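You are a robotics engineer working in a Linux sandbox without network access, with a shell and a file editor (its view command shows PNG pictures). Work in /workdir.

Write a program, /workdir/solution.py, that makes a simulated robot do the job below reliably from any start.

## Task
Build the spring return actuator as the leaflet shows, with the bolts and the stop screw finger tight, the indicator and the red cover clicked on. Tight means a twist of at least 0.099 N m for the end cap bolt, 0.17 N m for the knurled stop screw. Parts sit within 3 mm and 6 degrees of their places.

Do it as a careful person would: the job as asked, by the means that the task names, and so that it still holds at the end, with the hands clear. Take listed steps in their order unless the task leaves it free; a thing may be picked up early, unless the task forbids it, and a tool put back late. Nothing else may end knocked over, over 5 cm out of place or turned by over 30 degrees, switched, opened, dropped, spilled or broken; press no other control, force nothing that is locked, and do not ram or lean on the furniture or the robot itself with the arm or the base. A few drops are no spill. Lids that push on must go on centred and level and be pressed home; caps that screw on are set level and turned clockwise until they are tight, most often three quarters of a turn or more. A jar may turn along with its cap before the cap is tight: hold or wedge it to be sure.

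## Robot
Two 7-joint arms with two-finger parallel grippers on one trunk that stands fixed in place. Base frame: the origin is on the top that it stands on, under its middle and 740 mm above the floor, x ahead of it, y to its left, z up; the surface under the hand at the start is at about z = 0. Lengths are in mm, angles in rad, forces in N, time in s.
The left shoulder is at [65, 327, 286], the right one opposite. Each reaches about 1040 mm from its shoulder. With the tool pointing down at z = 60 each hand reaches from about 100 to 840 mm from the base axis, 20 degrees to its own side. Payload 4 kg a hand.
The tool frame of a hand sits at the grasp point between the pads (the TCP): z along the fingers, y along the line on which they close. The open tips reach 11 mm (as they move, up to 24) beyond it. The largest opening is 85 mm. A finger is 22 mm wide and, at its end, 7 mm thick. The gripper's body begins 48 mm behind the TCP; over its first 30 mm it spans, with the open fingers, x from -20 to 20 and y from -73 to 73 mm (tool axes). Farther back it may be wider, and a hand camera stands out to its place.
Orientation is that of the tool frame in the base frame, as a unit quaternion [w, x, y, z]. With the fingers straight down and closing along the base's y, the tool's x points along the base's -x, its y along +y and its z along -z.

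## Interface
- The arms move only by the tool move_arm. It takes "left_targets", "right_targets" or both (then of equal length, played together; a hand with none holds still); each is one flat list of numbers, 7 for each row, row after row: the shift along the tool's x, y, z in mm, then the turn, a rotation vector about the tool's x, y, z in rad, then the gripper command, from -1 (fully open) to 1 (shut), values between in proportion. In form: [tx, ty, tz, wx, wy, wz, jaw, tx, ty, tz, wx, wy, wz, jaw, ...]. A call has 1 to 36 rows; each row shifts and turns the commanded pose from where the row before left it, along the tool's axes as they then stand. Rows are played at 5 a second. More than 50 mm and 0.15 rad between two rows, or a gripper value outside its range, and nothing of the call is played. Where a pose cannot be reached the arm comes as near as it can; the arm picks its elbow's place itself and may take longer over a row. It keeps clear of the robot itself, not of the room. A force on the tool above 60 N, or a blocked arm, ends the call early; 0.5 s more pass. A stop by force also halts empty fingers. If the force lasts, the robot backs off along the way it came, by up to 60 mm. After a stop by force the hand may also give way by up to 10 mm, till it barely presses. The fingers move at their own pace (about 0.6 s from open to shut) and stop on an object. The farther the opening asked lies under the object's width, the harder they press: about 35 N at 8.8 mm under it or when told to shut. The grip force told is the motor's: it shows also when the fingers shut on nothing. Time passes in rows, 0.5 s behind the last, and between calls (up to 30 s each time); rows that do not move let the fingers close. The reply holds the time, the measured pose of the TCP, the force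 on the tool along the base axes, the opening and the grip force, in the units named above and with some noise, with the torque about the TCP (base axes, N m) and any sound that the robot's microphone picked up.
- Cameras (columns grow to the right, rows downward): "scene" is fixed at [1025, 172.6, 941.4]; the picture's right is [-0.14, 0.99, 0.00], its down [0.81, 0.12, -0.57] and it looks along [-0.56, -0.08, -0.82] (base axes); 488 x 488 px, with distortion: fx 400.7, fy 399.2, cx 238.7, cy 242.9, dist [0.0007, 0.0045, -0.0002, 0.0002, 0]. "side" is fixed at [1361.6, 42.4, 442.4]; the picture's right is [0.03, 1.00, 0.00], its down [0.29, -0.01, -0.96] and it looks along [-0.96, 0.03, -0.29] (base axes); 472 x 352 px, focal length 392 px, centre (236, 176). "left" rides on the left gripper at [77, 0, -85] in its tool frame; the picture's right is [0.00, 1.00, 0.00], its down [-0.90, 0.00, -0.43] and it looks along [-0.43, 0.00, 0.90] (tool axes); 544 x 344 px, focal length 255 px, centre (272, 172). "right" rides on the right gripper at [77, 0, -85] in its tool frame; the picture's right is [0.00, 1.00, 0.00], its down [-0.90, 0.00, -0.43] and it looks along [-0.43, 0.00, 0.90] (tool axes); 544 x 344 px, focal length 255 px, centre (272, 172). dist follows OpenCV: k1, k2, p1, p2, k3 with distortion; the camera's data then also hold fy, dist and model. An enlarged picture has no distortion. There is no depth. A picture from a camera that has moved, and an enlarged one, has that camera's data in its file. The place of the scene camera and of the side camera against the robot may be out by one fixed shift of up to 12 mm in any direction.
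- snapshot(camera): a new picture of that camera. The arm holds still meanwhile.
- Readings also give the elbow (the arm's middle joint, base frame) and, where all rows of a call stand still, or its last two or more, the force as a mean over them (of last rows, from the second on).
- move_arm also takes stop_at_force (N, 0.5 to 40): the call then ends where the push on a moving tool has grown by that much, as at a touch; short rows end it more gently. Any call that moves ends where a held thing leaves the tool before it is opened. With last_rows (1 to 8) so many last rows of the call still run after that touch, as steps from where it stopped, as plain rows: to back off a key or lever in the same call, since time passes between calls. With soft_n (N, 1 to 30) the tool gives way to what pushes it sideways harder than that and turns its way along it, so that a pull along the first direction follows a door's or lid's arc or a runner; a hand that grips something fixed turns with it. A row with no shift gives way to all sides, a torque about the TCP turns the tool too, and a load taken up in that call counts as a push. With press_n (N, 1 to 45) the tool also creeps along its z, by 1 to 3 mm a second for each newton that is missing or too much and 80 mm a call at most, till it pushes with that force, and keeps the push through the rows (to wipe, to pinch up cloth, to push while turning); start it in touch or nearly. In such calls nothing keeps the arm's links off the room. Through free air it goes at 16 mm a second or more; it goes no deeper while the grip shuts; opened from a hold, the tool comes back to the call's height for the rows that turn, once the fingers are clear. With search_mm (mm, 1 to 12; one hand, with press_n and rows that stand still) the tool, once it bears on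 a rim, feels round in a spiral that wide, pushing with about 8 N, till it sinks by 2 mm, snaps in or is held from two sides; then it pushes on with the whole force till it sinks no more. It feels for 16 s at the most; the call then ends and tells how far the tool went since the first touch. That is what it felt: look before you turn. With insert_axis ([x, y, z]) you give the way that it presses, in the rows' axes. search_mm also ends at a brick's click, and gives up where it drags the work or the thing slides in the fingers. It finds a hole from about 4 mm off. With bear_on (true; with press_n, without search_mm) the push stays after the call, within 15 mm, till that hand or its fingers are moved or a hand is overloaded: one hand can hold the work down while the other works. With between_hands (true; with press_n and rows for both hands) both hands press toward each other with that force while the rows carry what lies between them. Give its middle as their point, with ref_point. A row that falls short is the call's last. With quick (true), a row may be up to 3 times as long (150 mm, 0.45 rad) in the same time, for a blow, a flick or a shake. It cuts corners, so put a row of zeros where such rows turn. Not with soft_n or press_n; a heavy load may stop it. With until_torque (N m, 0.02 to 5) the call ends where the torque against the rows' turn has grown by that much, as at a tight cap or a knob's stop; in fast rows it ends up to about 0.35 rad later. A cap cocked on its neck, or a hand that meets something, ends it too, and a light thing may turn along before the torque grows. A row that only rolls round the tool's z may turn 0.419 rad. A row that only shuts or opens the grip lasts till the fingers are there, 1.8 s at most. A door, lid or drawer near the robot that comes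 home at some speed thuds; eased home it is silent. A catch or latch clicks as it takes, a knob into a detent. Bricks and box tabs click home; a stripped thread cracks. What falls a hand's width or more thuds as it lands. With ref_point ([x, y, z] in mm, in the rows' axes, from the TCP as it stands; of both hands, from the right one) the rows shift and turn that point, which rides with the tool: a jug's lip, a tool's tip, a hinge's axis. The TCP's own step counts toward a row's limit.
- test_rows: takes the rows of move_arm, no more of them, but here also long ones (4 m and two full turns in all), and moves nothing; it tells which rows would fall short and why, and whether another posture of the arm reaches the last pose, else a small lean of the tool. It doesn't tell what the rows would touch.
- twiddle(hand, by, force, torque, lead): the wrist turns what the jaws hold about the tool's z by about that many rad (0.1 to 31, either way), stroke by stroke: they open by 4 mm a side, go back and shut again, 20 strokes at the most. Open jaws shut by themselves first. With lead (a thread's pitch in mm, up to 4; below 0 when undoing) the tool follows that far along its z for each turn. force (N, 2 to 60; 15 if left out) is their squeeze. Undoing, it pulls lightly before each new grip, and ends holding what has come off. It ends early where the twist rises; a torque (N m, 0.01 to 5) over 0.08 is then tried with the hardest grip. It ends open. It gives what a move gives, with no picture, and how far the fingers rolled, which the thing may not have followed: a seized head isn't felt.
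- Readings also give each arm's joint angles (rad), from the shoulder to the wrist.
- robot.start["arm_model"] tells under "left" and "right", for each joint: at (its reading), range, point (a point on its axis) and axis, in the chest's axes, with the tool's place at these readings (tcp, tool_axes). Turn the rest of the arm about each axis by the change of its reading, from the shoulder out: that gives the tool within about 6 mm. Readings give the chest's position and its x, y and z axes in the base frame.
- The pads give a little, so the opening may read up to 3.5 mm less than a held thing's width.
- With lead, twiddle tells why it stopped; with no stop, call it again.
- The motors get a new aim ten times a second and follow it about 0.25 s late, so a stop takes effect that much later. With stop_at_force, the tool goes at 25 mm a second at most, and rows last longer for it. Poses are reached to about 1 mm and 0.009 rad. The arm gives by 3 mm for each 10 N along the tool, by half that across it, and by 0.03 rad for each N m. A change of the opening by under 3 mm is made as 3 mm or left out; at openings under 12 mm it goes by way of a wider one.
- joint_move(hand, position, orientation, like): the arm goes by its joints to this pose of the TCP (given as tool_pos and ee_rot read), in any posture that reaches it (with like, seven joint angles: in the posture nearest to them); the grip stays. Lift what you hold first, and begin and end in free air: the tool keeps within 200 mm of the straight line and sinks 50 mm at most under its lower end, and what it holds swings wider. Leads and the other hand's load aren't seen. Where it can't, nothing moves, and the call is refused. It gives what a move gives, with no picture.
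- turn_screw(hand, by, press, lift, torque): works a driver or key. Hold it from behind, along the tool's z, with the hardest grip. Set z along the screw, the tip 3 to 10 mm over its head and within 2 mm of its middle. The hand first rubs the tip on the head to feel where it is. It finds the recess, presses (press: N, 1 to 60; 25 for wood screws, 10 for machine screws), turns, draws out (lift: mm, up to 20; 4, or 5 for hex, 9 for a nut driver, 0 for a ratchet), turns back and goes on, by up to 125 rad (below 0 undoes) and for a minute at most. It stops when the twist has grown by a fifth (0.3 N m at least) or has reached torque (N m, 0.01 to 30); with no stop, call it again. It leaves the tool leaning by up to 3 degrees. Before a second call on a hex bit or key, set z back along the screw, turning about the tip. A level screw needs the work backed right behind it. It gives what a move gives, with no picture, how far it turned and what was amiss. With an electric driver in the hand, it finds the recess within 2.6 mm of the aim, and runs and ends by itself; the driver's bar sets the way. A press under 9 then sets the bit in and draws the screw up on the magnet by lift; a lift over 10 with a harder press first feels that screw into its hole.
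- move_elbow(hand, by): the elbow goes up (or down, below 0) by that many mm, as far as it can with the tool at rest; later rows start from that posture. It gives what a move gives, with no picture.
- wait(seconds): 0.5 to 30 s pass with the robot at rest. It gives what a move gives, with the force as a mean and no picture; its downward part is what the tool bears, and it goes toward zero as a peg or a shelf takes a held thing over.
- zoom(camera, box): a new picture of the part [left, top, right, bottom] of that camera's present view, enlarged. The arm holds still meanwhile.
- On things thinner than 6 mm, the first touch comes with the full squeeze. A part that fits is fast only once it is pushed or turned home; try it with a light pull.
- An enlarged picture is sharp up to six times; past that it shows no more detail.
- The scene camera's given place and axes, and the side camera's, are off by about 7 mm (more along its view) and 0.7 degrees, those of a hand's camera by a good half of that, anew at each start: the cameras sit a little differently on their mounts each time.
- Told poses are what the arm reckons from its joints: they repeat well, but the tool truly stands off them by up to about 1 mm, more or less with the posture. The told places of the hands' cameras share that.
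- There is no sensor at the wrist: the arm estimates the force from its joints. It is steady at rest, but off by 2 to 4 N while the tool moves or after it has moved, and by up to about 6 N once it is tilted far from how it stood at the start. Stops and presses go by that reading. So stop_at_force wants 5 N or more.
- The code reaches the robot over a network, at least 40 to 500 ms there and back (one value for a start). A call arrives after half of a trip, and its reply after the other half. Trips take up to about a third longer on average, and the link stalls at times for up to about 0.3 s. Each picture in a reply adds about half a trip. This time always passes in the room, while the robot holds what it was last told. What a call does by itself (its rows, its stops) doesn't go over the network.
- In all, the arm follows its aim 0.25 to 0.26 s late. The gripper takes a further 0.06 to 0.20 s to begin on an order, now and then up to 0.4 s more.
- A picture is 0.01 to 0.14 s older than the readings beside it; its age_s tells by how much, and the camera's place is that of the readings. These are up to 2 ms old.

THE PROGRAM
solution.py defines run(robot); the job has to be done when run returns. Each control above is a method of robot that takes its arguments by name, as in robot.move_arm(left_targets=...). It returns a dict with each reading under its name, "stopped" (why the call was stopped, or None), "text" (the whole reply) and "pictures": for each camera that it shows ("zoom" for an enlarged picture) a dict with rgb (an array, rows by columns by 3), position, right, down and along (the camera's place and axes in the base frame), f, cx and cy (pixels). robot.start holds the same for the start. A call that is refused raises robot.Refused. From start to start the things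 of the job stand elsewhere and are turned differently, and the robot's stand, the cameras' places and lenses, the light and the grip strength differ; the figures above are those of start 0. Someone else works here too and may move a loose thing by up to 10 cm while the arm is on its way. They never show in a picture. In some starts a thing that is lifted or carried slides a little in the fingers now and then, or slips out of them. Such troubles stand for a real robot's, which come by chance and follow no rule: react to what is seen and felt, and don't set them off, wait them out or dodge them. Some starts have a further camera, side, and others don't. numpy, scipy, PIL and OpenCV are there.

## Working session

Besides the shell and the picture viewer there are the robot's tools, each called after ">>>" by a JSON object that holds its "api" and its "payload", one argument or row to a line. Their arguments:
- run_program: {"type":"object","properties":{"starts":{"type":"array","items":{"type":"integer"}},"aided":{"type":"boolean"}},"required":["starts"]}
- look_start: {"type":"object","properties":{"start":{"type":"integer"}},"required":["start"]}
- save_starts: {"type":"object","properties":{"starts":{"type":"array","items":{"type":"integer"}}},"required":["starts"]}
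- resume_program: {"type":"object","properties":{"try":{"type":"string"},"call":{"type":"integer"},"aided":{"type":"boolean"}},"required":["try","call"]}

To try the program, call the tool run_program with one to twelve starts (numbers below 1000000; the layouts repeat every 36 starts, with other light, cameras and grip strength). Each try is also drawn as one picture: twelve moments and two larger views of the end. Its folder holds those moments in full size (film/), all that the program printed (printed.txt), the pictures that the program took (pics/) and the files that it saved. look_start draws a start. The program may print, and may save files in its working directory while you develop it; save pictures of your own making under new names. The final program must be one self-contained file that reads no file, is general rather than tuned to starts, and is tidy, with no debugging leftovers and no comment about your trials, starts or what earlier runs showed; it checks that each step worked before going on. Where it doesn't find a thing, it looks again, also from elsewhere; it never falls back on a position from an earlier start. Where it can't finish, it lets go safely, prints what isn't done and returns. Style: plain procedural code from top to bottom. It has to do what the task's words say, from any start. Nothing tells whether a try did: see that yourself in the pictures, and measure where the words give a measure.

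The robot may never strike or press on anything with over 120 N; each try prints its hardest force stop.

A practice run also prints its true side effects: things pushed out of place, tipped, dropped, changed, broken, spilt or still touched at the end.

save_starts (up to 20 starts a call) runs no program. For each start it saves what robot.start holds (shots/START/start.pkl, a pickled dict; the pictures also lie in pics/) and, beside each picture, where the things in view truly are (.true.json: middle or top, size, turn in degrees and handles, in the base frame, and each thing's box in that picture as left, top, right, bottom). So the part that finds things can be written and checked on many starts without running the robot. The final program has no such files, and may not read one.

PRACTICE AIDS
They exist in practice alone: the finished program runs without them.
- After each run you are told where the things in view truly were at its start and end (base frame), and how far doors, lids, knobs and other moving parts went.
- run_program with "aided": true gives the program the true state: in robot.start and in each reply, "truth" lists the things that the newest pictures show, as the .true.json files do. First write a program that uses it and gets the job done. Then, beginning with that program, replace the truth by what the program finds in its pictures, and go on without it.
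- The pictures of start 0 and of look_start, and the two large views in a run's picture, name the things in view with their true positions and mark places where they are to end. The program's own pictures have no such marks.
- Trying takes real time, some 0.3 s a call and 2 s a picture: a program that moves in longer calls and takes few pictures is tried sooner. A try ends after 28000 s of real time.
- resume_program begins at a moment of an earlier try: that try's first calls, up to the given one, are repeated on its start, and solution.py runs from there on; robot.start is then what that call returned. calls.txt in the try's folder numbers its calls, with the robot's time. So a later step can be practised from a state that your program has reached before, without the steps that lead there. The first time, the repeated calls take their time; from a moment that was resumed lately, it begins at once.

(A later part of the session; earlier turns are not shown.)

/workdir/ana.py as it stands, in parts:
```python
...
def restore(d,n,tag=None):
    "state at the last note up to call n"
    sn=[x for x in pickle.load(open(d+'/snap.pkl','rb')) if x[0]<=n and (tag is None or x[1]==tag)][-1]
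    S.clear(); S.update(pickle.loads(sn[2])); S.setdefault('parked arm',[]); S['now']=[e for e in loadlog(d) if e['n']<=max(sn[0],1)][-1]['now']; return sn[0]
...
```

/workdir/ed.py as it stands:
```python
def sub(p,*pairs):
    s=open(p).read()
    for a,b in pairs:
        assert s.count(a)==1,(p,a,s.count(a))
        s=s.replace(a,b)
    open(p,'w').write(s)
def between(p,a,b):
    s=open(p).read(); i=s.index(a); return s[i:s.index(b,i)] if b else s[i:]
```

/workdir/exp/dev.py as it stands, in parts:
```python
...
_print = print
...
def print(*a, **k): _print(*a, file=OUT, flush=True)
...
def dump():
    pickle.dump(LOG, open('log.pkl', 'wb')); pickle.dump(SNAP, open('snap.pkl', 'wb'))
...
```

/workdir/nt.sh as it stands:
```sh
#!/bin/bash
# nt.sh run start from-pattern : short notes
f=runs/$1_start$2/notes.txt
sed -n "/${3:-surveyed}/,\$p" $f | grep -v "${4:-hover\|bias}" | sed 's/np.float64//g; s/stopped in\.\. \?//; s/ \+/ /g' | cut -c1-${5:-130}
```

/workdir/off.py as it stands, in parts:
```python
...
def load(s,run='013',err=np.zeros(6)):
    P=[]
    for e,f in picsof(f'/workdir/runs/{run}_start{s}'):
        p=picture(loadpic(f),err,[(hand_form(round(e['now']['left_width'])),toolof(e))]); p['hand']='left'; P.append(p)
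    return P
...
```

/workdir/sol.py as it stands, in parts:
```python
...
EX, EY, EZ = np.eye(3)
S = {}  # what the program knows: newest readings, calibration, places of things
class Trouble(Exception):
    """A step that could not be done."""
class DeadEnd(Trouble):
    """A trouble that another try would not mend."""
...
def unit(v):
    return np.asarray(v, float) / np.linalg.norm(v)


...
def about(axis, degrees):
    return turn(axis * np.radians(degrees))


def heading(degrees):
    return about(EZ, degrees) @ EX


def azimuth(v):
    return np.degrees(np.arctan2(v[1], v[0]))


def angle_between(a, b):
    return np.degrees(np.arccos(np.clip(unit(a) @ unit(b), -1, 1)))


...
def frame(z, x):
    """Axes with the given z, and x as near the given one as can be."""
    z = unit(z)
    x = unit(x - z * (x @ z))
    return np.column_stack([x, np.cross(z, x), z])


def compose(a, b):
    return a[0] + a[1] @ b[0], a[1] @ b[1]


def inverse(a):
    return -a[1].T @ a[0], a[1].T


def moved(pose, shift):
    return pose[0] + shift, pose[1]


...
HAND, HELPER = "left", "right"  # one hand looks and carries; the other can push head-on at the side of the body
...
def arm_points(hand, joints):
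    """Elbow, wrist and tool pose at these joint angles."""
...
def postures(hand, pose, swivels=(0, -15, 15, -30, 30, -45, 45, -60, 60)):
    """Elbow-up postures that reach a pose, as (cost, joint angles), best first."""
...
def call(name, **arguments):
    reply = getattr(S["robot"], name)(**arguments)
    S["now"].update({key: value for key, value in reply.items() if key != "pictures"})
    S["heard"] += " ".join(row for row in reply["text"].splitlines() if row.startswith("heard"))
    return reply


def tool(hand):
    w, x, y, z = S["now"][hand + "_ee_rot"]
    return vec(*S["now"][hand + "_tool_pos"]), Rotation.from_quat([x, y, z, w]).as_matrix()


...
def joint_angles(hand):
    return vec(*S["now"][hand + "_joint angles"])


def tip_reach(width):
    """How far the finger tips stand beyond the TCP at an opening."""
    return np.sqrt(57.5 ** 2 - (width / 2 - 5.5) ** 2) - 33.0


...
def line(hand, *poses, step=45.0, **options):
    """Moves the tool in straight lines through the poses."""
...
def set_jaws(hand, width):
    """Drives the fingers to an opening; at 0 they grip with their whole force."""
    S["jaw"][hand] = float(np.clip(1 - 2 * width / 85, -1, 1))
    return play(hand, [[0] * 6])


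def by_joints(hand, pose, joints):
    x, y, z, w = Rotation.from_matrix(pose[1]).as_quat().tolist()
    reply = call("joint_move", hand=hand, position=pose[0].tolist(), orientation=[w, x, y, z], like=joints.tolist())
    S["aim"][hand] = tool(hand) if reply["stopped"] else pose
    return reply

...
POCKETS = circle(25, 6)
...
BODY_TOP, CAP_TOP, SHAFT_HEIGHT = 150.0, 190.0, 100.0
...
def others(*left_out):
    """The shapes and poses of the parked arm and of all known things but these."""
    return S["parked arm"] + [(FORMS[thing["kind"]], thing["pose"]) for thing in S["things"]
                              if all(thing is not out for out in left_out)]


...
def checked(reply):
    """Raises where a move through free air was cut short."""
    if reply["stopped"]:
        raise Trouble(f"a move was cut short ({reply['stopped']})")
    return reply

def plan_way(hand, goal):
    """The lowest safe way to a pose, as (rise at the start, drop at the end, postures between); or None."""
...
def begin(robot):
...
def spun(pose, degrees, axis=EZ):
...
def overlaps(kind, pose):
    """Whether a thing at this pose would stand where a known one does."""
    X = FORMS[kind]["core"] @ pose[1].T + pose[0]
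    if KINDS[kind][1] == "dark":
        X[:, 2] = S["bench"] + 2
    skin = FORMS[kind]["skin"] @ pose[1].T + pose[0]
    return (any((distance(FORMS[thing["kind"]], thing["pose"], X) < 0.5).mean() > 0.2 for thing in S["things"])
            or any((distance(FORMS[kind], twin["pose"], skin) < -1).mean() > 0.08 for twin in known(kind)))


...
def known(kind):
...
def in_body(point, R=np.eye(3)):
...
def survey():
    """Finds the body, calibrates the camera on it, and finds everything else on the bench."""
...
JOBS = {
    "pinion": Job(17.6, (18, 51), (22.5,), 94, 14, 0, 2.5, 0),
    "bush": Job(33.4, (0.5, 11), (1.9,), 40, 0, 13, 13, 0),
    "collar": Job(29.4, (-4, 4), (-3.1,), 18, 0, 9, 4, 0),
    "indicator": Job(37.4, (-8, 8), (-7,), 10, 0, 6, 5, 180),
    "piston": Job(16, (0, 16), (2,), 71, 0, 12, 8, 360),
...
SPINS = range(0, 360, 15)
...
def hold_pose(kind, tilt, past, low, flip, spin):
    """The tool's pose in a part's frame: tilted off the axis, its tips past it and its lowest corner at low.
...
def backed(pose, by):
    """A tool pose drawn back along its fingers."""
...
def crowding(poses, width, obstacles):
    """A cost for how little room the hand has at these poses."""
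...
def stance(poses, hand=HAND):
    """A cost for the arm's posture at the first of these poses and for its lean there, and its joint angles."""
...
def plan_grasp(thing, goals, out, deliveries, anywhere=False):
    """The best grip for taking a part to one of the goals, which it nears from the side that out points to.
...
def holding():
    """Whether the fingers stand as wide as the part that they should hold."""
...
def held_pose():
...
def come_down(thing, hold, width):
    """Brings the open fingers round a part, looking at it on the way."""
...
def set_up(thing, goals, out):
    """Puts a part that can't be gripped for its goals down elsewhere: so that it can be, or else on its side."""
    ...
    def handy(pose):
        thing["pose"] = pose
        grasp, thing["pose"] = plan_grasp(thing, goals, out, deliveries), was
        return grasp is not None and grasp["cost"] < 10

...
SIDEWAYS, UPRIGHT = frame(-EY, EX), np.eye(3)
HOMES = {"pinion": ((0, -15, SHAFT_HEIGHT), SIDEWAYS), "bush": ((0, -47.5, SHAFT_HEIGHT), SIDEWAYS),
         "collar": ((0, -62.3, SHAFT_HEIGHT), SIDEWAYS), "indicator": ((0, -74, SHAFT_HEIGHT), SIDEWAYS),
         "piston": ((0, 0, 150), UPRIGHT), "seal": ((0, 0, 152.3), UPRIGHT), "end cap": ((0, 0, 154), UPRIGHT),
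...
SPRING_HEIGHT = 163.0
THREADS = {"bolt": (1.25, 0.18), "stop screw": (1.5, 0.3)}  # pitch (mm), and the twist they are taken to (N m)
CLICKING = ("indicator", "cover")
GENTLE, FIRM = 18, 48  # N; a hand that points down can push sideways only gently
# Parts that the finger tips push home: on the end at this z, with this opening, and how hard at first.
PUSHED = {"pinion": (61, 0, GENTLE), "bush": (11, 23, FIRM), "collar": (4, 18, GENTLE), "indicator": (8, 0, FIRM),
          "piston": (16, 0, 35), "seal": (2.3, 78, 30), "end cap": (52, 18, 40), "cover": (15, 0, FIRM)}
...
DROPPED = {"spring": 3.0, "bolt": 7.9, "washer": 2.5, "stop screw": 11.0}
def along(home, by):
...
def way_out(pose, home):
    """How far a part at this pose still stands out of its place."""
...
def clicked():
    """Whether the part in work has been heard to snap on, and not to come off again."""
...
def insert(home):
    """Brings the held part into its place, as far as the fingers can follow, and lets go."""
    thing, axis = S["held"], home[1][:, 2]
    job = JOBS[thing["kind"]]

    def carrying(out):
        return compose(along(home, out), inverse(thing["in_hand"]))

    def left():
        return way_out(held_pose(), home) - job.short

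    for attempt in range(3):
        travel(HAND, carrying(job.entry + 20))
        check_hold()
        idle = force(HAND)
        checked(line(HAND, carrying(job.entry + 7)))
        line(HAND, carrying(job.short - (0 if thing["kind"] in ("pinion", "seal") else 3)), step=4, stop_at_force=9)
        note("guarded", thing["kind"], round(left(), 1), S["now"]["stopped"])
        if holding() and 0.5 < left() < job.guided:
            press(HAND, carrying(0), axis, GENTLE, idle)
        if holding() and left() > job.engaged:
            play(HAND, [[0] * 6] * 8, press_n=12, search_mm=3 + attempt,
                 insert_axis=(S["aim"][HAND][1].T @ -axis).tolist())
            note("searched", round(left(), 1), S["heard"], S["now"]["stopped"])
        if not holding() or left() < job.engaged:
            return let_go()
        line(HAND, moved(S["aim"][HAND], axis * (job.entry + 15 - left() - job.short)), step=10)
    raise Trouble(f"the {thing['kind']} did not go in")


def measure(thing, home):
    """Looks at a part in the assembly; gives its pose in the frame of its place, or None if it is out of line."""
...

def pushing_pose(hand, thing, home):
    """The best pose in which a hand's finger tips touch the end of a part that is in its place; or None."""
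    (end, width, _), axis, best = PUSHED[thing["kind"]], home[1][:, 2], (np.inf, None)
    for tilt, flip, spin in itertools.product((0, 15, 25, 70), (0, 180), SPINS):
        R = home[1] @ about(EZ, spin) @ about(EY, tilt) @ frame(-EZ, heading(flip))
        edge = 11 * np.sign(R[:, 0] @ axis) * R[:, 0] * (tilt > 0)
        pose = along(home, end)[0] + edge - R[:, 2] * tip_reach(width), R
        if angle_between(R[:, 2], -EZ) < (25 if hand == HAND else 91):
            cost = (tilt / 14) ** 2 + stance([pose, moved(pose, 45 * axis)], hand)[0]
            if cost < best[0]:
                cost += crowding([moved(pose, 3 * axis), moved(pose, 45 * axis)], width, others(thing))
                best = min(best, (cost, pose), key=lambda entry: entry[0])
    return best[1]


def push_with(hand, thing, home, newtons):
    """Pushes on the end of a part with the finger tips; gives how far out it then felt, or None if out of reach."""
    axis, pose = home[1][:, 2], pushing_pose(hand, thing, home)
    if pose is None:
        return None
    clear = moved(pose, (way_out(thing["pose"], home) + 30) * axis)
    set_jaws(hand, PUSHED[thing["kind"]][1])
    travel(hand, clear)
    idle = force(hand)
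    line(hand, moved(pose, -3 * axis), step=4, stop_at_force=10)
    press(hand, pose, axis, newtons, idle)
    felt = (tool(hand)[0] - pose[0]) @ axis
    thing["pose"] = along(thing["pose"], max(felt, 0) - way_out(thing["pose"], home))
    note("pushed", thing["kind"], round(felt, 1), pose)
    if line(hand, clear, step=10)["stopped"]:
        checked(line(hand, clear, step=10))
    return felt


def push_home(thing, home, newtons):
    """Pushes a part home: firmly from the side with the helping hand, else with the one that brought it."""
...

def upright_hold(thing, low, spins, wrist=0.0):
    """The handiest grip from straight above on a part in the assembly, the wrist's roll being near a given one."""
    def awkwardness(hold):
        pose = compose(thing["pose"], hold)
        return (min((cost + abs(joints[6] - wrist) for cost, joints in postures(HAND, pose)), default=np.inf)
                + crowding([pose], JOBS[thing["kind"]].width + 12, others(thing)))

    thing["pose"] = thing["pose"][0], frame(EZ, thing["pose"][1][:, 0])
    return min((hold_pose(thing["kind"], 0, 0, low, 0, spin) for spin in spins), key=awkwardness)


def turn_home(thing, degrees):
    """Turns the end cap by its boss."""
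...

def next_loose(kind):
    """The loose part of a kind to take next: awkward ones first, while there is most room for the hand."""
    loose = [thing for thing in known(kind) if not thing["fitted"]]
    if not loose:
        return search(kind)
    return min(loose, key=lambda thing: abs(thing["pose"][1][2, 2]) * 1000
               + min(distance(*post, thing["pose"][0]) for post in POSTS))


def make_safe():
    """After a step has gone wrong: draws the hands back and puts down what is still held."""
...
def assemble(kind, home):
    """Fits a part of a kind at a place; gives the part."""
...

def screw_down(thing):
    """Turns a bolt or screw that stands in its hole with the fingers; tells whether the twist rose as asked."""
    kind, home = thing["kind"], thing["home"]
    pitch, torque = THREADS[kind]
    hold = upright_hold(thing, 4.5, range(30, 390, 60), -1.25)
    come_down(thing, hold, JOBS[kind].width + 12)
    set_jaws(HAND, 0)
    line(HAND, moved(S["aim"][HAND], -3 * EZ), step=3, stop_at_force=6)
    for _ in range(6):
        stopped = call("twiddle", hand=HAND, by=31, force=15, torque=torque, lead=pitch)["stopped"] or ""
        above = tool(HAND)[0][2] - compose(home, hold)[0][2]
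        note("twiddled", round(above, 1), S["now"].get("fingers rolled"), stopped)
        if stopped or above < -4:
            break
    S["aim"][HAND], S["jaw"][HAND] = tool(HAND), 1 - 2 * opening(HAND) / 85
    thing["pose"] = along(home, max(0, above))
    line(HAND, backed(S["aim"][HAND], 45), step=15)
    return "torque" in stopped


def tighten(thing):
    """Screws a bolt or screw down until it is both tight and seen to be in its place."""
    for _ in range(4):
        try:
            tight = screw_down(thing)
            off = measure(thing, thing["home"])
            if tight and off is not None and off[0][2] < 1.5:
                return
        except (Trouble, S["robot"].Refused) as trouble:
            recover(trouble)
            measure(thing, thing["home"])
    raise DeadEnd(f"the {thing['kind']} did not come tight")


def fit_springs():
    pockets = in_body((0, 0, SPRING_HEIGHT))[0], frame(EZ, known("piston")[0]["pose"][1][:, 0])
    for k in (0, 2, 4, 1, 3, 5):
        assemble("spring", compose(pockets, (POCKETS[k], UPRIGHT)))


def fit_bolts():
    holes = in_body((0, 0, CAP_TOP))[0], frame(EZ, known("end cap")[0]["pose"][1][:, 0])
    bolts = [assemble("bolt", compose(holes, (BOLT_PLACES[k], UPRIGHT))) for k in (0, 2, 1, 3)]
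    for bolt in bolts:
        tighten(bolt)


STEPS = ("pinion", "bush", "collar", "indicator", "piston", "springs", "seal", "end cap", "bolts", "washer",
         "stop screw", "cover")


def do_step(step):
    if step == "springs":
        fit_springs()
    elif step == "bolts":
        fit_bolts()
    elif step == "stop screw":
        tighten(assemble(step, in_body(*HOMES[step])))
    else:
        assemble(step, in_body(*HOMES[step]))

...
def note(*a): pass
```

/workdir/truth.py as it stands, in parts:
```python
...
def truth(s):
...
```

```bash
cd /workdir; for s in 3 12 13; do echo == $s; ./nt.sh 019 $s surveyed 'hover\|bias\|slide\|cover\|inspected\|grasp\|measured spring\|guarded spring\|measured bolt\|measured pinion\|measured collar\|guarded pinion\|pushed' 130 | head -60; done
```

```text
== 3
[43 t=76] surveyed missing []
[76 t=162] press left 17 9.50 -1.70 
[103 t=208] guarded bush 3.90 the force on the tool changed
[108 t=213] press left 17 12.60 -0.50 
[117 t=226] measured bush [-0.15 -0. 0.3 ] [-0.77 -0.14 -0. ] 0.57
[129 t=252] press right 47 34.40 -2.40 
 !! [131] move_arm [] stopped in row 3 (right hand): the held thing left the tool; the commanded pose is now the measured one
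[139 t=271] measured bush [ 0.08 -0.16 0.03] [-0.54 -0.31 0. ] 0.57
[159 t=304] guarded collar -0.10 None
[173 t=327] press left 17 9.60 -2.20 
[184 t=344] told apart 0.49 2
[198 t=364] guarded indicator 1.80 None
[199 t=365] press left 17 9.10 1.30 
[208 t=378] measured indicator [-0.49 -1.23 1.53] [-0.84 0.36 -2.46] 0.74
 !! [216] move_arm ['heard: snap'] None
[220 t=403] press right 47 36.20 -1.50 heard: snap
[229 t=422] measured indicator [-0.4 -1.01 0.18] [-0.48 -0.03 -0.22] 0.74
[234 t=431] told apart 0.54 2
[250 t=469] guarded piston 3.40 the force on the tool changed
[253 t=472] press left 19 10.30 -0.90 
[261 t=482] measured piston [ 0.1 -0.19 -0.72] [ 0.21 0.08 -0.78] 0.79
[266 t=494] press left 34 15.20 -0.90 
[273 t=504] measured piston [ 0.05 -0.17 -0.63] [ 0.13 -0.02 -0.81] 0.79
[467 t=848] guarded seal -0.40 None
[475 t=860] measured seal [ 0.21 -1.47 2.92] [ 0.8 0.05 -0. ] 0.84
[482 t=873] press left 29 11.10 -2.00 
 !! [483] move_arm [] stopped in row 2 (left hand): the held thing left the tool; the commanded pose is now the measured one
[490 t=886] measured seal [0.91 0.76 0.56] [-0.95 1.02 -0. ] 0.83
[494 t=892] not there end cap B[-183.06 15.77 -0.04] T0.0 z@-143 x@-1.9 0.23
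[532 t=959] guarded end cap -1.40 None
[539 t=970] measured end cap [-0.24 -0.18 0.01] [-0.66 -0.27 -0.2 ] 0.73
[545 t=982] press left 39 18.30 -1.00 
 !! [546] move_arm [] stopped in row 3 (left hand): the held thing left the tool; the commanded pose is now the measured one
[552 t=993] measured end cap [-0.31 -0.31 -0.67] [-0. -0.12 -0.31] 0.72
[571 t=1025] guarded bolt 0.40 None
[599 t=1070] guarded bolt 0.50 the force on the tool changed
[627 t=1115] guarded bolt -0.80 None
[655 t=1162] guarded bolt 0.40 the force on the tool changed
[668 t=1182] not there washer B[199.68 -16.41 14.46] T0.8 z@177 x@-45.6 0.83
[706 t=1246] guarded washer -1.00 None
[713 t=1256] measured washer [ 0.09 -0.51 -0.93] [ 0.34 0.26 -0. ] 0.96
[719 t=1272] set up stop screw (110, 2.5, 0, 180, 0) B[-179.77 11.6 10.8 ] T90.0 z@165 x@159.8 1.78
[760 t=1374] guarded stop screw -0.40 None
[769 t=1388] measured stop screw [0.13 0.46 8.64] [ 0.68 -0.19 -0. ] 0.66
[791 t=1427] searched 10.60 it sank and bears again, or is
[799 t=1442] searched 10.80 it sank and bears again, or is
[807 t=1456] searched 10.80 it sank and bears again, or is
[842 t=1518] searched 10.50 it sank and bears again, or is
[850 t=1532] searched 10.70 it sank and bears again, or is
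[858 t=1547] searched 10.40 it sank and bears again, or is
[893 t=1608] searched 10.00 it sank and bears again, or is
[901 t=1633] searched 9.70 None
[909 t=1658] searched 9.70 None
 !! [944] move_arm ['heard: snap'] stopped in row 8 (left hand): it sank and bears again, or is held from two sides; the commanded
[944 t=1721] searched 8.40 heard: snap it sank and bears again, or is
[952 t=1746] searched 8.40 heard: snap None
[960 t=1763] searched 6.80 heard: snap it sank and bears again, or is
real 2175 cpu 258
== 12
[43 t=71] surveyed missing []
[76 t=151] press left 17 9.80 -0.80 
[103 t=189] guarded bush 6.30 the force on the tool changed
[109 t=194] press left 18 13.30 0.10 
[118 t=206] measured bush [ 0.33 -0.4 0.7 ] [-0.22 -0.42 -0. ] 0.52
[130 t=230] press right 48 34.60 -1.70 
 !! [132] move_arm [] stopped in row 3 (right hand): the held thing left the tool; the commanded pose is now the measured one
[140 t=249] measured bush [-0.02 0.24 -0.01] [-0.22 -0.01 0. ] 0.43
[160 t=278] guarded collar -0.10 None
[174 t=299] press left 17 9.20 -1.70 
[185 t=314] told apart 0.39 2
[199 t=334] guarded indicator 2.80 the force on the tool changed 
[201 t=336] press left 19 9.10 2.00 
[210 t=348] measured indicator [-0.06 -0.96 1.93] [-0.56 -0.15 0.53] 0.75
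 !! [219] move_arm ['heard: snap'] None
[222 t=372] press right 47 35.60 -1.00 heard: snap
[231 t=390] measured indicator [ 0.28 -0.04 1.29] [-0.99 0.21 -2.23] 0.75
[235 t=397] told apart 0.36 2
[250 t=424] guarded piston 7.40 the force on the tool changed
[255 t=429] press left 17 7.80 -0.90 
[264 t=441] measured piston [ 0.03 -0.46 -0.52] [ 0.22 -0.06 -0.07] 0.77
[269 t=452] press left 35 13.80 -0.70 
[276 t=462] measured piston [ 0.08 -0.54 -0.6 ] [0.14 0.06 0.07] 0.74
[470 t=800] guarded seal -0.90 None
[478 t=811] measured seal [-0.3 -0.94 4.26] [-0.25 0.26 -0. ] 0.91
[484 t=824] press left 28 11.10 0.70 
 !! [485] move_arm [] stopped in row 2 (left hand): the held thing left the tool; the commanded pose is now the measured one
[491 t=834] measured seal [-0.79 -0.93 2.96] [ 0.49 -0.76 -0. ] 0.89
[499 t=850] press left 48 19.60 -0.80 
 !! [500] move_arm [] stopped in row 3 (left hand): the held thing left the tool; the commanded pose is now the measured one
[507 t=860] measured seal [-0.12 -0.2 4.49] [ 0.34 1.02 -0. ] 0.73
[515 t=875] press left 49 20.50 -1.10 
 !! [516] move_arm [] stopped in row 3 (left hand): the held thing left the tool; the commanded pose is now the measured one
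[522 t=884] measured seal [-0.27 -0.33 -0.55] [ 0.83 -0.98 0. ] 0.79
[541 t=914] guarded end cap 0.10 the force on the tool changed
[548 t=924] measured end cap [-0.18 -0.27 -0.5 ] [ 0.08 -0.17 -0.69] 0.68
[553 t=935] press left 38 16.20 -0.80 
[560 t=944] measured end cap [-0.33 -0.33 -0.51] [ 0.12 -0.12 -0.7 ] 0.70
[579 t=974] guarded bolt 0.50 the force on the tool changed
[607 t=1014] guarded bolt -1.00 None
[635 t=1053] guarded bolt -0.90 None
[663 t=1096] guarded bolt 0.00 the force on the tool changed
[692 t=1138] guarded washer -0.70 None
[699 t=1147] measured washer [ 0.18 -0.53 -0.57] [0.37 0.08 0. ] 0.49
[704 t=1156] set up stop screw (110, 2.5, 0, 180, 0) B[-179.5 11.43 10.8 ] T90.0 z@165 x@160.0 2.12
Taking another way: it found no way there; nothing moved.
Taking another way: it found no way there; nothing moved.
[748 t=1260] guarded stop screw 13.20 the force on the tool changed 
[749 t=1268] searched -0.60 it sank and bears again, or is
[759 t=1283] measured stop screw [ 0.03 -0.28 8.69] [ 0.14 0.22 -0. ] 0.72
[783 t=1328] searched 9.70 it sank and bears again, or is
[791 t=1343] searched 9.70 it sank and bears again, or is
[799 t=1356] searched 10.00 it sank and bears again, or is
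[834 t=1414] searched 9.90 it sank and bears again, or is
[842 t=1429] searched 10.60 it sank and bears again, or is
[850 t=1453] searched 9.50 None
[885 t=1510] searched 7.70 it sank and bears again, or is
[893 t=1535] searched 9.70 None
[901 t=1559] searched 9.20 None
[936 t=1619] searched 10.30 it sank and bears again, or is
== 13
[42 t=74] surveyed missing []
[76 t=157] press left 17 9.00 -0.50 
[102 t=195] guarded bush 7.20 the force on the tool changed
[105 t=199] press left 17 12.20 5.00 
[113 t=210] measured bush [0.08 0. 5.46] [0.3 0.06 0. ] 0.54
[125 t=237] press right 46 32.40 -0.90 
 !! [127] move_arm [] stopped in row 3 (right hand): the held thing left the tool; the commanded pose is now the measured one
[135 t=256] measured bush [-0.07 0.23 0.44] [ 0.15 -0.55 0. ] 0.55
[155 t=286] guarded collar -0.20 None
[169 t=309] press left 17 8.80 -1.10 
[180 t=326] told apart 0.41 2
[194 t=347] guarded indicator 1.90 the force on the tool changed 
 !! [196] move_arm ['heard: snap'] None
[197 t=350] press left 18 10.40 0.30 heard: snap
[206 t=363] measured indicator [-0.18 -0.6 1.12] [-0.99 0.26 -2.54] 0.79
[217 t=386] press right 47 32.60 -0.30 heard: snap
[226 t=406] measured indicator [-0.03 -1.05 0.74] [-1.12 0.09 -1.55] 0.80
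[230 t=412] told apart 0.24 2
[245 t=449] guarded piston -0.30 None
[252 t=459] measured piston [-0.96 -0.44 -0.2 ] [ 0.19 -0.12 0.35] 0.79
[257 t=471] press left 34 14.80 -0.60 
[264 t=481] measured piston [-0.57 -0.04 -0.57] [-0.11 -0.22 0.44] 0.77
 !! [391] joint_move ['heard: thud'] stopped (left hand): the held thing left the tool; the commanded pose is now the measured one
Trying again: a move was cut short (stopped (left hand): the held thing left the tool; the commanded pose is now the measured one)
Traceback (most recent call last):
 File "solution.py", line 2007, in run
 try: _run(robot)
 ~~~~^^^^^^^
 File "solution.py", line 1953, in run
 do_step(to_do[0])
 ~~~~~~~^^^^^^^^^^
 File "solution.py", line 1938, in do_step
 fit_springs()
 ~~~~~~~~~~~^^
 File "solution.py", line 1922, in fit_springs
 assemble("spring", compose(pockets, (POCKETS[k], UPRIGHT)))
 ~~~~~~~~^^^^^^^^^^^^^^^^^^^^^^^^^^^^^^^^^^^^^^^^^^^^^^^^^^^
 File "solution.py", line 1875, in assemble
 place = place or fetch(thing, home)
 ~~~~~^^^^^^^^^^^^^
 File "solution.py", line 1862, in fetch
 set_up(thing, goals, home[1][:, 2])
 ~~~~~~^^^^^^^^^^^^^^^^^^^^^^^^^^^^^
 File "solution.py", line 1619, in set_up
 rests = rests * wanted(rests[0]) if upright and not KINDS[kind][2] else list(filter(wanted, rests))
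 ~~~~~~^~~~~~~~~~~~~~~~~~
TypeError: can't multiply sequence by non-int of type 'numpy.bool'

real 768 cpu 165
```

```bash
cd /workdir; python3 lg.py 019 6 182 226 indicator | cut -c1-170; python3 lg.py 019 12 468 523 "cap seal" | cut -c1-170
```

```text
183 318 move [324.3, -136.0, 88.3] L5 w 51.2 F [1, 1, 1] 
186 322 move [323.2, -139.7, 67.6] L0 w 51.2 F [0, -1, 1] 
188 324 move [322.7, -139.3, 42.2] L0 w 51.2 F [0, 0, 2] st10 
189 325 move [323.3, -139.5, 42.5] L0 w 37.2 F [1, -1, 1] 
191 326 move [322.9, -139.1, 92.8] L0 w 37.2 F [1, -1, 0] 
192 327 move [322.8, -138.9, 122.2] L0 w 37.2 F [1, -1, 0] 
194 zoom  or cap[-0.5, -104.0, 99.8] y0 T90
195 331 move [0.1, -94.4, 118.1] L0 w 37.2 F [0, -1, 0] 
196 333 move [0.0, -85.6, 118.2] L0 w 37.2 F [0, -2, 0] st9 the force on the tool changed by as much
197 335 move [-0.4, -78.8, 117.9] L2 w 37.2 F [0, -1, 0] pr12 se3 it sank and bears again, or is held from
198 337 move [-0.4, -78.9, 118.9] L2 w 43.6 F [0, 0, 1] 
199 338 move [-0.8, -77.5, 163.1] L2 w 43.6 F [-1, 0, 2] 
200 339 move [-0.9, -77.6, 193.0] L2 w 43.6 F [1, 0, 2] 
202 343 move [-0.2, -96.4, 166.7] L20 w 85.2 F [-1, -1, 1] 
203 zoom  or cap[-0.4, -75.7, 98.8] y0 T90
207 353 move [287.5, 234.4, 399.5] L0 w 85.2 F [-1, -2, 1] 
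210 359 move [287.4, 234.4, 399.5] L0 w 85.2 F [-1, -2, 1] 
211 361 move [287.5, 234.4, 399.5] L0 w 85.2 F [-1, -2, 1] st10 
212 362 move [287.4, 234.4, 399.5] L0 w 85.2 F [-1, -2, 1] 
213 364 move [287.4, 234.4, 399.5] L0 w 85.2 F [-1, -2, 1] 
214 365 move [287.4, 234.4, 399.6] L0 w 85.2 F [-1, -2, 1]  heard: snap
215 366 move [287.4, 234.4, 399.6] L0 w 85.2 F [-1, -2, 1] 
216 367 move [287.5, 234.4, 399.6] L0 w 85.2 F [-1, -2, 1] 
217 368 move [287.4, 234.4, 399.6] L0 w 85.2 F [-1, -2, 1] 
218 370 move [287.5, 234.4, 399.5] L0 w 85.2 F [-1, -2, 1] 
219 371 move [287.4, 234.4, 399.6] L0 w 85.2 F [-1, -2, 1] 
220 372 move [287.5, 234.4, 399.5] L0 w 85.2 F [-1, -2, 1] 
224 zoom  or cap[-0.4, -74.3, 98.8] y0 T90
468 zoom  p seal[1.0, 0.8, 204.8] y119 T1
469 798 move [41.8, 24.0, 212.1] L15 w 5.2 F [1, -3, 1] 
470 800 move [41.8, 24.4, 178.2] L15 w 5.2 F [1, -1, 2] st9 
471 801 move [42.0, 24.0, 178.9] L15 w 10.8 F [2, -3, 1] 
472 803 move [51.9, 30.6, 221.8] L15 w 10.8 F [-1, -2, -1] 
474 807 move [-5.1, 8.2, 243.9] L10 w 10.8 F [1, -2, 1] 
475 808 move [-4.9, 8.5, 244.2] L10 w 84.8 F [1, -2, 1] 
476 zoom  p seal[1.0, 0.8, 156.8] y119 T0
479 813 move [36.0, 0.1, 236.9] L20 w 78.0 F [-1, -1, -1] 
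481 817 move [-0.0, 1.0, 202.5] L0 w 78.0 F [0, -1, 1] 
482 820 move [-0.0, 0.1, 171.9] L0 w 78.0 F [1, -2, 3] st10  the force on the tool changed by as muc
483 822 move [-2.0, -0.9, 170.2] L1 w 79.2 F [-4, 1, 14] 
484 824 move [-2.6, -0.8, 169.0] L1 w 81.2 F [-5, 5, 29] 
485 825 move [-1.1, -0.5, 171.7] L1 w 76.8 F [0, -1, 2] the held thing left the tool; the comman
486 827 move [-0.6, -0.0, 202.2] L0 w 79.6 F [0, 0, -3] 
488 830 move [0.9, -9.3, 309.8] L10 w 85.2 F [2, -2, -2] 
489 zoom  p seal[0.3, 0.1, 155.8] y119 T2
492 835 move [-35.9, -0.1, 235.6] L20 w 78.4 F [-2, -1, 1] 
494 840 move [-0.2, 0.9, 200.7] L0 w 78.4 F [1, -1, 1] 
495 843 move [-0.3, -0.2, 171.6] L0 w 78.4 F [1, 0, 2] st10 the force on the tool changed by as much
496 845 move [-1.1, -0.9, 170.4] L1 w 79.2 F [-3, 1, 16] 
497 847 move [-1.6, -0.9, 169.1] L1 w 80.8 F [-5, 5, 30] 
498 848 move [-2.5, -1.2, 168.0] L1 w 82.8 F [-7, 7, 43] 
499 850 move [-2.3, -1.2, 167.5] L1 w 83.6 F [-9, 8, 49] 
500 851 move [-1.4, -0.8, 170.6] L1 w 78.4 F [1, -1, 1] the held thing left the tool; the comman
501 853 move [-0.7, 0.3, 200.9] L0 w 78.4 F [-1, -2, -2] 
502 854 move [-0.6, 0.5, 230.8] L0 w 78.0 F [1, -2, -2] 
504 857 move [-4.1, 8.3, 241.5] L10 w 85.2 F [0, -2, 0] 
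505 zoom  p seal[0.3, 0.1, 154.8] y119 T3
508 862 move [-16.9, -31.7, 234.6] L20 w 78.0 F [-1, 0, -1] 
510 865 move [-0.2, 0.3, 202.6] L0 w 78.0 F [1, -1, 0] 
511 868 move [-0.2, -0.6, 170.7] L1 w 78.4 F [1, -1, 3] st10  the force on the tool changed by as muc
512 870 move [-1.4, -0.9, 169.3] L1 w 79.6 F [-1, 0, 15] 
513 872 move [0.1, -0.2, 167.9] L1 w 80.4 F [-3, 6, 30] 
514 873 move [0.2, -0.3, 166.9] L0 w 82.8 F [-4, 6, 42] 
515 875 move [-0.2, -0.4, 167.2] L1 w 82.4 F [-5, 9, 49] 
516 877 move [-0.5, -0.3, 167.2] L0 w 79.2 F [0, 1, 1] the held thing left the tool; the comman
517 878 move [0.2, 1.0, 201.7] L0 w 78.0 F [0, -2, -1] 
519 881 move [4.4, -7.4, 307.4] L10 w 85.2 F [1, -2, -2] 
520 zoom  p seal[0.3, 0.1, 151.8] y119 T0
```

```bash
cd /workdir; cat vw.py; python3 vw.py 019 6 2 0.9 200-226
```

```text
import sys
from ana import *
# vw.py run start cols scale n1 n2 ... : montage of zoom pictures by call number (or a-b)
d=f'/workdir/runs/{sys.argv[1]}_start{sys.argv[2]}'; cols=int(sys.argv[3]); sc=float(sys.argv[4])
P={e['n']:f for e,f in picsof(d)}; ns=[]
for a in sys.argv[5:]:
    lo,hi=(a.split('-')*2)[:2]; ns+=[n for n in P if int(lo)<=n<=int(hi)]
ims=[Image.open(P[n]).convert('RGB') for n in ns]; w,h=[int(x*sc) for x in ims[0].size]
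M=np.zeros((h*-(-len(ims)//cols),w*cols,3),np.uint8)
for k,(n,im) in enumerate(zip(ns,ims)):
    t=np.array(im.resize((w,h),Image.LANCZOS)).copy(); cv2.putText(t,str(n),(3,14),0,0.5,(0,255,0)); M[k//cols*h:k//cols*h+h,k%cols*w:k%cols*w+w]=t
Image.fromarray(M).save(fresh()); print(ns)
[203, 205, 224, 226]
```

View /workdir/v/a.png

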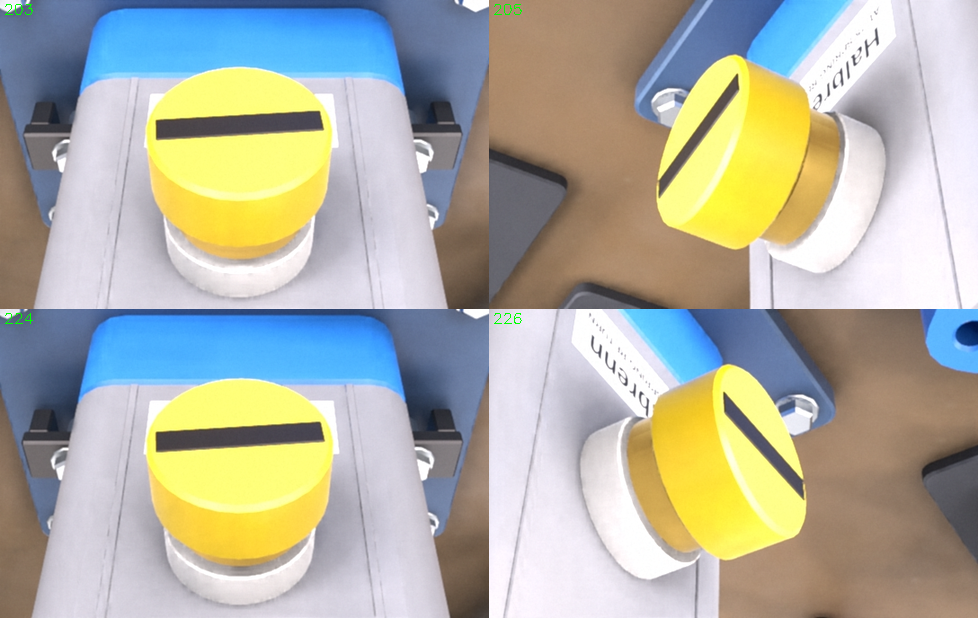

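```bash
cd /workdir; cat > /tmp/e.py <<'EOF'
from ed import *
sub('src/60_grasp.py', ('return grasp is not None and grasp["cost"] < 10', 'return bool(grasp and grasp["cost"] < 10)'))
sub('src/50_find.py', ('X) < 0.5).mean() > 0.2 for thing', 'X) < -0.5).mean() > 0.2 for thing'),
    ('        X[:, 2] = S["bench"] + 2\n', '        X[:, 2] = S["bench"] + 2\n'))
p='src/70_steps.py'
sub(p,
 ('''"collar": ((0, -62.3, SHAFT_HEIGHT), SIDEWAYS), "indicator": ((0, -74, SHAFT_HEIGHT), SIDEWAYS),''',
  '''"collar": ((0, -62.3, 99.5), SIDEWAYS), "indicator": ((0, -74, 99.3), SIDEWAYS),'''),
 ('CLICKING = ("indicator", "cover")\n', 'CLICKING = ("indicator", "cover")\nASKEW = {"indicator": 2.5, "end cap": 0.8}  # degrees of turn about the axis that are set right\n'),
 ('''            note("searched", round(left(), 1), S["heard"], S["now"]["stopped"])
        if not holding() or left() < job.engaged:
''','''            note("searched", round(left(), 1), S["heard"], S["now"]["stopped"])
        if not holding() or left() < job.engaged or clicked():
'''),
 ('''        if holding() and left() > job.engaged:
''','''        if holding() and left() > job.engaged and not clicked():
'''),
 (between(p,'def pushing_pose','def push_with'), '''def pushing_pose(hand, thing, home):
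    """The best pose in which a hand's finger tips touch the end of a part that is in its place; or None.

    The fingers stand on other spots than in the push before, where they can.
    """
    (end, width, _), axis, best = PUSHED[thing["kind"]], home[1][:, 2], (np.inf, None)
    for tilt, flip, spin in itertools.product((0, 15, 25, 70), (0, 180), SPINS):
        R = home[1] @ about(EZ, spin) @ about(EY, tilt) @ frame(-EZ, heading(flip))
        edge = 11 * np.sign(R[:, 0] @ axis) * R[:, 0] * (tilt > 0)
        pose = along(home, end)[0] + edge - R[:, 2] * tip_reach(width), R
        if angle_between(R[:, 2], -EZ) < (25 if hand == HAND else 91):
            cost = (tilt / 14) ** 2 + stance([pose, moved(pose, 45 * axis)], hand)[0]
            cost += 2 * abs(R[:, 1] @ thing.get("pushed across", np.zeros(3)))
            if cost < best[0]:
                cost += crowding([moved(pose, 3 * axis), moved(pose, 45 * axis)], width, others(thing))
                best = min(best, (cost, pose), key=lambda entry: entry[0])
    return best[1]


'''),
 ('''    thing["pose"] = along(thing["pose"], max(felt, 0) - way_out(thing["pose"], home))
''','''    thing["pose"] = along(thing["pose"], max(felt, 0) - way_out(thing["pose"], home))
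    thing["pushed across"] = pose[1][:, 1]
'''),
 (between(p,'def upright_hold','def next_loose'), '''def turn_home(thing, home, degrees):
    """Takes hold of a part in the assembly as it was brought there, and turns it about its axis."""
    hold, width = inverse(thing["in_hand"]), JOBS[thing["kind"]].width + 10
    come_down(thing, hold, width)
    set_jaws(HAND, 0)
    thing["pose"] = spun(thing["pose"], degrees, home[1][:, 2])
    line(HAND, compose(thing["pose"], hold), compose(thing["pose"], hold))
    set_jaws(HAND, width)
    line(HAND, backed(S["aim"][HAND], 45), step=15)


def seat(thing, home):
    """Checks that a part that was let go is in its place, and sets it right if need be; False if it isn't there."""
    kind, felt, turns = thing["kind"], None, 0
    for _ in range(9):
        off = measure(thing, home)
        if off is None or kind in DROPPED:
            return off is not None and off[0][2] < DROPPED[kind]
        askew = azimuth(off[1][:, 0])
        if abs(askew) > ASKEW.get(kind, 180) and turns < 3:
            turn_home(thing, home, -askew)
            turns += 1
        elif felt is None:
            felt = push_home(thing, home, PUSHED[kind][2])
        elif clicked() if kind in CLICKING else felt + off[0][2] < 3.2:
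            return True
        else:
            felt = push_home(thing, home, FIRM)
    raise DeadEnd(f"the {kind} does not go home")


'''),
 ('''    hold = upright_hold(thing, 4.5, range(30, 390, 60), -1.25)
''','''    hold = turning_hold(thing)
'''),
 ('def screw_down(thing):', '''def turning_hold(thing):
    """The handiest grip from straight above on the head of a bolt or screw, leaving the wrist room to roll."""
    def awkwardness(hold):
        pose = compose(thing["pose"], hold)
        return (min((cost + abs(joints[6] + 1.25) for cost, joints in postures(HAND, pose)), default=np.inf)
                + crowding([pose], JOBS[thing["kind"]].width + 12, others(thing)))

    thing["pose"] = thing["pose"][0], frame(EZ, thing["pose"][1][:, 0])
    return min((hold_pose(thing["kind"], 0, 0, 4.5, 0, spin) for spin in range(30, 390, 60)), key=awkwardness)


def screw_down(thing):'''),
)
EOF
python3 /tmp/e.py; ./mk.sh /dev/null; cat ana.py | head -70
cat > tq4.py <<'EOF'
from ana import *
import sol,sys,time
d='/workdir/runs/019_start9'; restore(d,10**9)
th=next_loose('spring'); print(compose(inverse(S['body']['pose']),th['pose']))
home=in_body(POCKETS[0]+163*EZ); goals=[spun(home,s) for s in range(0,360,15)]
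t=time.time(); print(plan_grasp(th,goals,EZ,{}),time.time()-t)
sol.note=print
sol.take=lambda *a:None; sol.put_down=lambda *a:None
t=time.time(); set_up(th,goals,EZ); print(time.time()-t)
EOF
OMP_NUM_THREADS=1 python3 tq4.py
```

```text
import pickle,json,glob,os,numpy as np,cv2
from PIL import Image
import sol
from sol import *
np.set_printoptions(precision=2, suppress=True, linewidth=200)
def rundir(n,start=None): return sorted(glob.glob(f'/workdir/runs/{n:03d}_*'))[0] if isinstance(n,int) else n
def loadlog(n): return pickle.load(open(rundir(n)+'/log.pkl','rb'))
def zooms(n): return sorted(glob.glob(rundir(n)+'/pics/*_zoom.png'),key=lambda f:int(os.path.basename(f).split('_')[0]))
def loadpic(f):
    p={k:(np.array(v) if isinstance(v,list) else v) for k,v in json.load(open(f[:-4]+'.json')).items()}
    p['rgb']=np.array(Image.open(f).convert('RGB')); return p
def toolof(e,h='left'):
    w,x,y,z=e['now'][h+'_ee_rot']; return vec(*e['now'][h+'_tool_pos']),Rotation.from_quat([x,y,z,w]).as_matrix()
def picsof(n):
    L=[e for e in loadlog(n) if e['name']=='zoom']; Z=zooms(n); Z=Z[len(Z)-len(L):]
    return list(zip(L,Z))
def draw(pic,items,k=2,crop=None,color=(0,255,0),blockers=()):
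    im=cv2.resize(np.clip(pic['rgb'],0,255).astype(np.uint8),None,fx=k,fy=k,interpolation=cv2.INTER_CUBIC)
    for form,pose in items:
        p,t=outline(form,pose,pic,blockers)
        if len(p)==0: continue
        uv=(project(pic,p@pose[1].T+pose[0])+0.5)*k-0.5
        for u,v in uv: cv2.circle(im,(int(round(u*16)),int(round(v*16))),12,color,-1,cv2.LINE_AA,4)
    if crop: im=im[crop[1]*k:crop[3]*k,crop[0]*k:crop[2]*k]
    return Image.fromarray(im)
def ortho(pic,pose,lo,hi,ppm,z=0,grid=5):
    "rectified view of plane z in the frame pose, with ticks"
    xs=np.arange(lo[0],hi[0],1/ppm); ys=np.arange(hi[1],lo[1],-1/ppm)
    P=np.dstack([*np.meshgrid(xs,ys),np.full((len(ys),len(xs)),z)])
    im=np.clip(sample(pic['rgb'],project(pic,P@pose[1].T+pose[0])),0,255).astype(np.uint8).copy()
    for x in np.arange(np.ceil(lo[0]/grid)*grid,hi[0],grid):
        u=int(round((x-lo[0])*ppm))
        for y in np.arange(np.ceil(lo[1]/grid)*grid,hi[1],grid):
            v=int(round((hi[1]-y)*ppm)); cv2.circle(im,(u,v),1,(255,0,255),-1)
            if u<grid*ppm and y%(2*grid)==0: cv2.putText(im,f'{y:g}',(0,v),0,0.4,(0,255,0))
        if x%(2*grid)==0: cv2.putText(im,f'{x:g}',(u-8,im.shape[0]-3),0,0.4,(0,255,0))
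    return Image.fromarray(im)
from mont import mont
def pic0(run,name):
    x=np.load('/workdir/cal0.npy'); return picture(loadpic(f'{rundir(run)}/pics/{name:03d}_zoom.png'),x[5:])
B0=(vec(364.87,201.35,0),about(EZ,45))
def inB(p,R=np.eye(3)): return compose(B0,(vec(*p),R))
def tri(pics,uvs):
    A=np.zeros((3,3)); b=np.zeros(3)
    for p,uv in zip(pics,uvs):
        d=unit(rays(p,uv)); M=np.eye(3)-np.outer(d,d); A+=M; b+=M@p['at']
    X=np.linalg.solve(A,b); return X
def toB(X): return (np.asarray(X)-B0[0])@B0[1]
def rzmap(pics,c,rs,zs,form=None,pose=None):
    a=np.linspace(0,2*np.pi,72,endpoint=False); out=np.zeros((len(zs),len(rs)))
    T=np.column_stack([-np.sin(a),np.cos(a),0*a])
    for i,z in enumerate(zs):
        X=np.stack([c[0]+rs[:,None]*np.cos(a),c[1]+rs[:,None]*np.sin(a),np.full((len(rs),72),z)],-1).reshape(-1,3)
        for p in pics:
            uv,n,_=traced(p,(np.zeros(3),np.eye(3)),X,np.tile(T,(len(rs),1)))
            out[i]+=np.maximum(agreement(p,uv,n,1),0).reshape(len(rs),72).mean(1)/len(pics)
    mx=ndimage.maximum_filter(out,(9,5)); pk=sorted([(round(out[i,j],2),round(float(rs[j]),1),round(float(zs[i]),1)) for i,j in zip(*np.nonzero(out==mx))],reverse=True)
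    return [tuple(map(float,p)) for p in pk[:10]]
def runpics(d,err=np.zeros(6),lo=0,hi=10**9):
    out={}
    for e,f in picsof(d):
        if lo<=e['n']<=hi: out[e['n']]=picture(loadpic(f),err,[(hand_form(round(e['now']['left_width'])),toolof(e))])
    return out
def restore(d,n,tag=None):
    "state at the last note up to call n"
    sn=[x for x in pickle.load(open(d+'/snap.pkl','rb')) if x[0]<=n and (tag is None or x[1]==tag)][-1]
    S.clear(); S.update(pickle.loads(sn[2])); S.setdefault('parked arm',[]); S['now']=[e for e in loadlog(d) if e['n']<=max(sn[0],1)][-1]['now']; return sn[0]
def fresh(f='v/a.png'):
    if os.path.exists(f): os.remove(f)
    return f
(array([-93.95, -91.54,   7.74]), array([[ 0.  ,  0.01, -1.  ],
       [ 0.  ,  1.  ,  0.01],
       [ 1.  , -0.  , -0.  ]]))
None 9.70880937576294
set up spring (90, 2.5, -4, 180, 0) (array([479.04, 137.53,   7.6 ]), array([[ 0.  , -0.87,  0.5 ],
       [ 0.  , -0.5 , -0.87],
       [ 1.  ,  0.  ,  0.  ]])) 1.0927035580303686
38.637673139572144
```

```bash
cd /workdir; cat truth.py | head -30; cat > mkdrop.py <<'EOF'
"mkdrop.py SEED 'start:step,step' ... -> exp/drop.py (dev: drops each part once on its way)"
import sys
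from truth import truth
plan={}
for a in sys.argv[2:]:
    s,steps=a.split(':'); o,T=truth(int(s)%36)
    c=[t['centre'] for t in T if 'piston' in t['name']][0]
    plan[(round(c[0]),round(c[1]))]=steps.replace('_',' ').split(',')
open('exp/drop.py','w').write(f'PLAN={plan!r}\nSEED={sys.argv[1]}\n'+'''
def tighten(thing):
    if thing['kind']=='stop screw' and 'cover' in S['plan']: _tighten(thing)
_insert=insert
def insert(home):
    thing=S['held']; job=JOBS[thing['kind']]
    if thing.get('drops',0)<1:
        thing['drops']=thing.get('drops',0)+1
        goal=compose(along(home,job.entry+20),inverse(thing['in_hand']))
        way=plan_way(HAND,goal); f=RNG.uniform(0.05,0.85)
        if way:
            rise,drop,route=way
            if rise: checked(line(HAND,moved(S['aim'][HAND],EZ*rise)))
            j0=joint_angles(HAND); j=j0+(route[-1]-j0)*f; p=arm_points(HAND,j)[2]; q=arm_points(HAND,j0+(route[-1]-j0)*(f+0.05))[2]
            for r in route[:int(f*len(route))]: checked(by_joints(HAND,arm_points(HAND,r)[2],r))
            checked(by_joints(HAND,p,j))
            v=p[1].T@unit(q[0]-p[0])*8
            jaw=float(np.clip(1-2*(job.width+10)/85,-1,1))
            note('DROP',thing['kind'],round(f,2),held_pose())
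            call('move_arm',left_targets=[*map(float,v),0,0,0,jaw]*4); S['aim'][HAND]=tool(HAND)
            set_jaws(HAND,0)
            raise Trouble('dropped for a test')
    return _insert(home)
def run(robot):
    global RNG
    t0=time.time()
    try:
        tr=robot.start['truth']; tr=tr['things'] if isinstance(tr,dict) else tr
        c=[t['centre'] for t in tr if 'piston' in t['name']][0]
        key=min(PLAN,key=lambda k:np.hypot(k[0]-c[0],k[1]-c[1])); RNG=np.random.default_rng([SEED,abs(key[0]),abs(key[1])])
        begin(robot); S['plan']=PLAN[key]; survey(); res=[]
        for step in PLAN[key]:
            try:
                if step=='spring':
                    pockets = in_body((0, 0, SPRING_HEIGHT))[0], frame(EZ, known("piston")[0]["pose"][1][:, 0])
                    assemble('spring',compose(pockets,(POCKETS[(0,2,4,1,3,5)[sum(t['fitted'] for t in known('spring'))]],UPRIGHT)))
                else: do_step(step)
                res.append(step+' ok')
            except (Trouble,robot.Refused) as e:
                res.append(step+' FAILED'); note('FAILED',step,str(e)); make_safe()
                if step in ('pinion','piston','end cap'): break
            dump()
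        _print(', '.join(res))
    except Exception: print(traceback.format_exc()); _print('CRASH')
    finally:
        print('real',round(time.time()-t0),'cpu',round(time.process_time())); dump()
''')
s=open('exp/drop.py').read().replace("def tighten(thing):","_tighten=tighten\ndef tighten(thing):"); open('exp/drop.py','w').write(s)
EOF
python3 - <<'EOF'
import pickle
st=pickle.load(open('/workdir/shots/0/start.pkl','rb')); print(st.keys())
L=pickle.load(open('/workdir/runs/019_start0/log.pkl','rb')); t=[e['truth'] for e in L if e['truth']][0]; print(type(t), (t if isinstance(t,list) else t['things'])[0])
EOF
```

```text
import json,glob,numpy as np
def truth(s):
    T={}
    for f in glob.glob(f'/workdir/shots/{s}/pics/*.true.json'):
        for t in json.load(open(f))['things']: T[(t['name'],tuple(t['centre']))]=t
    T=list(T.values()); p=[t for t in T if t['name']=='actuator pinion'][0]
    a=np.radians(45);R=np.array([[np.cos(a),np.sin(a)],[-np.sin(a),np.cos(a)]])
    o=np.array(p['centre'][:2])-R.T@(160,-135)
    for t in T: t['B']=R@(np.array(t['centre'][:2])-o)
    return o,T
if __name__=='__main__':
  for s in range(20):
    o,T=truth(s)
    print(s,o.round(),' '.join(f"({t['B'][0]:.0f},{t['B'][1]:.0f},{t['centre'][2]:.0f}{'' if t['tilt']==0 else ' T%d'%t['tilt']})" for t in T if 'spring' in t['name']), '|',' '.join(f"{t['name'][9:12]}({t['B'][0]:.0f},{t['B'][1]:.0f},{t['centre'][2]:.0f} y{t['yaw']-45:.0f} T{t['tilt']})" for t in T if t['name'] in('actuator piston','actuator end cap')))
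  print(set(t['name'] for s in range(20) for t in truth(s)[1]))
dict_keys(['stopped', 'text', 'clock', 'left_tool_pos', 'left_ee_rot', 'left_ft_force', 'left_moment', 'left_width', 'left_finger_force', 'left_joint angles', 'left_elbow', 'right_tool_pos', 'right_ee_rot', 'right_ft_force', 'right_moment', 'right_width', 'right_finger_force', 'right_joint angles', 'right_elbow', 'chest position', 'chest axes', 'pictures', 'arm_model'])
<class 'list'> {'name': 'actuator pinion', 'centre': [573.0, 219.0, 19.0], 'size': [26.0, 26.0, 122.0], 'yaw': 45.0, 'tilt': 90, 'foot_top_z': [6.0, 32.0]}
```

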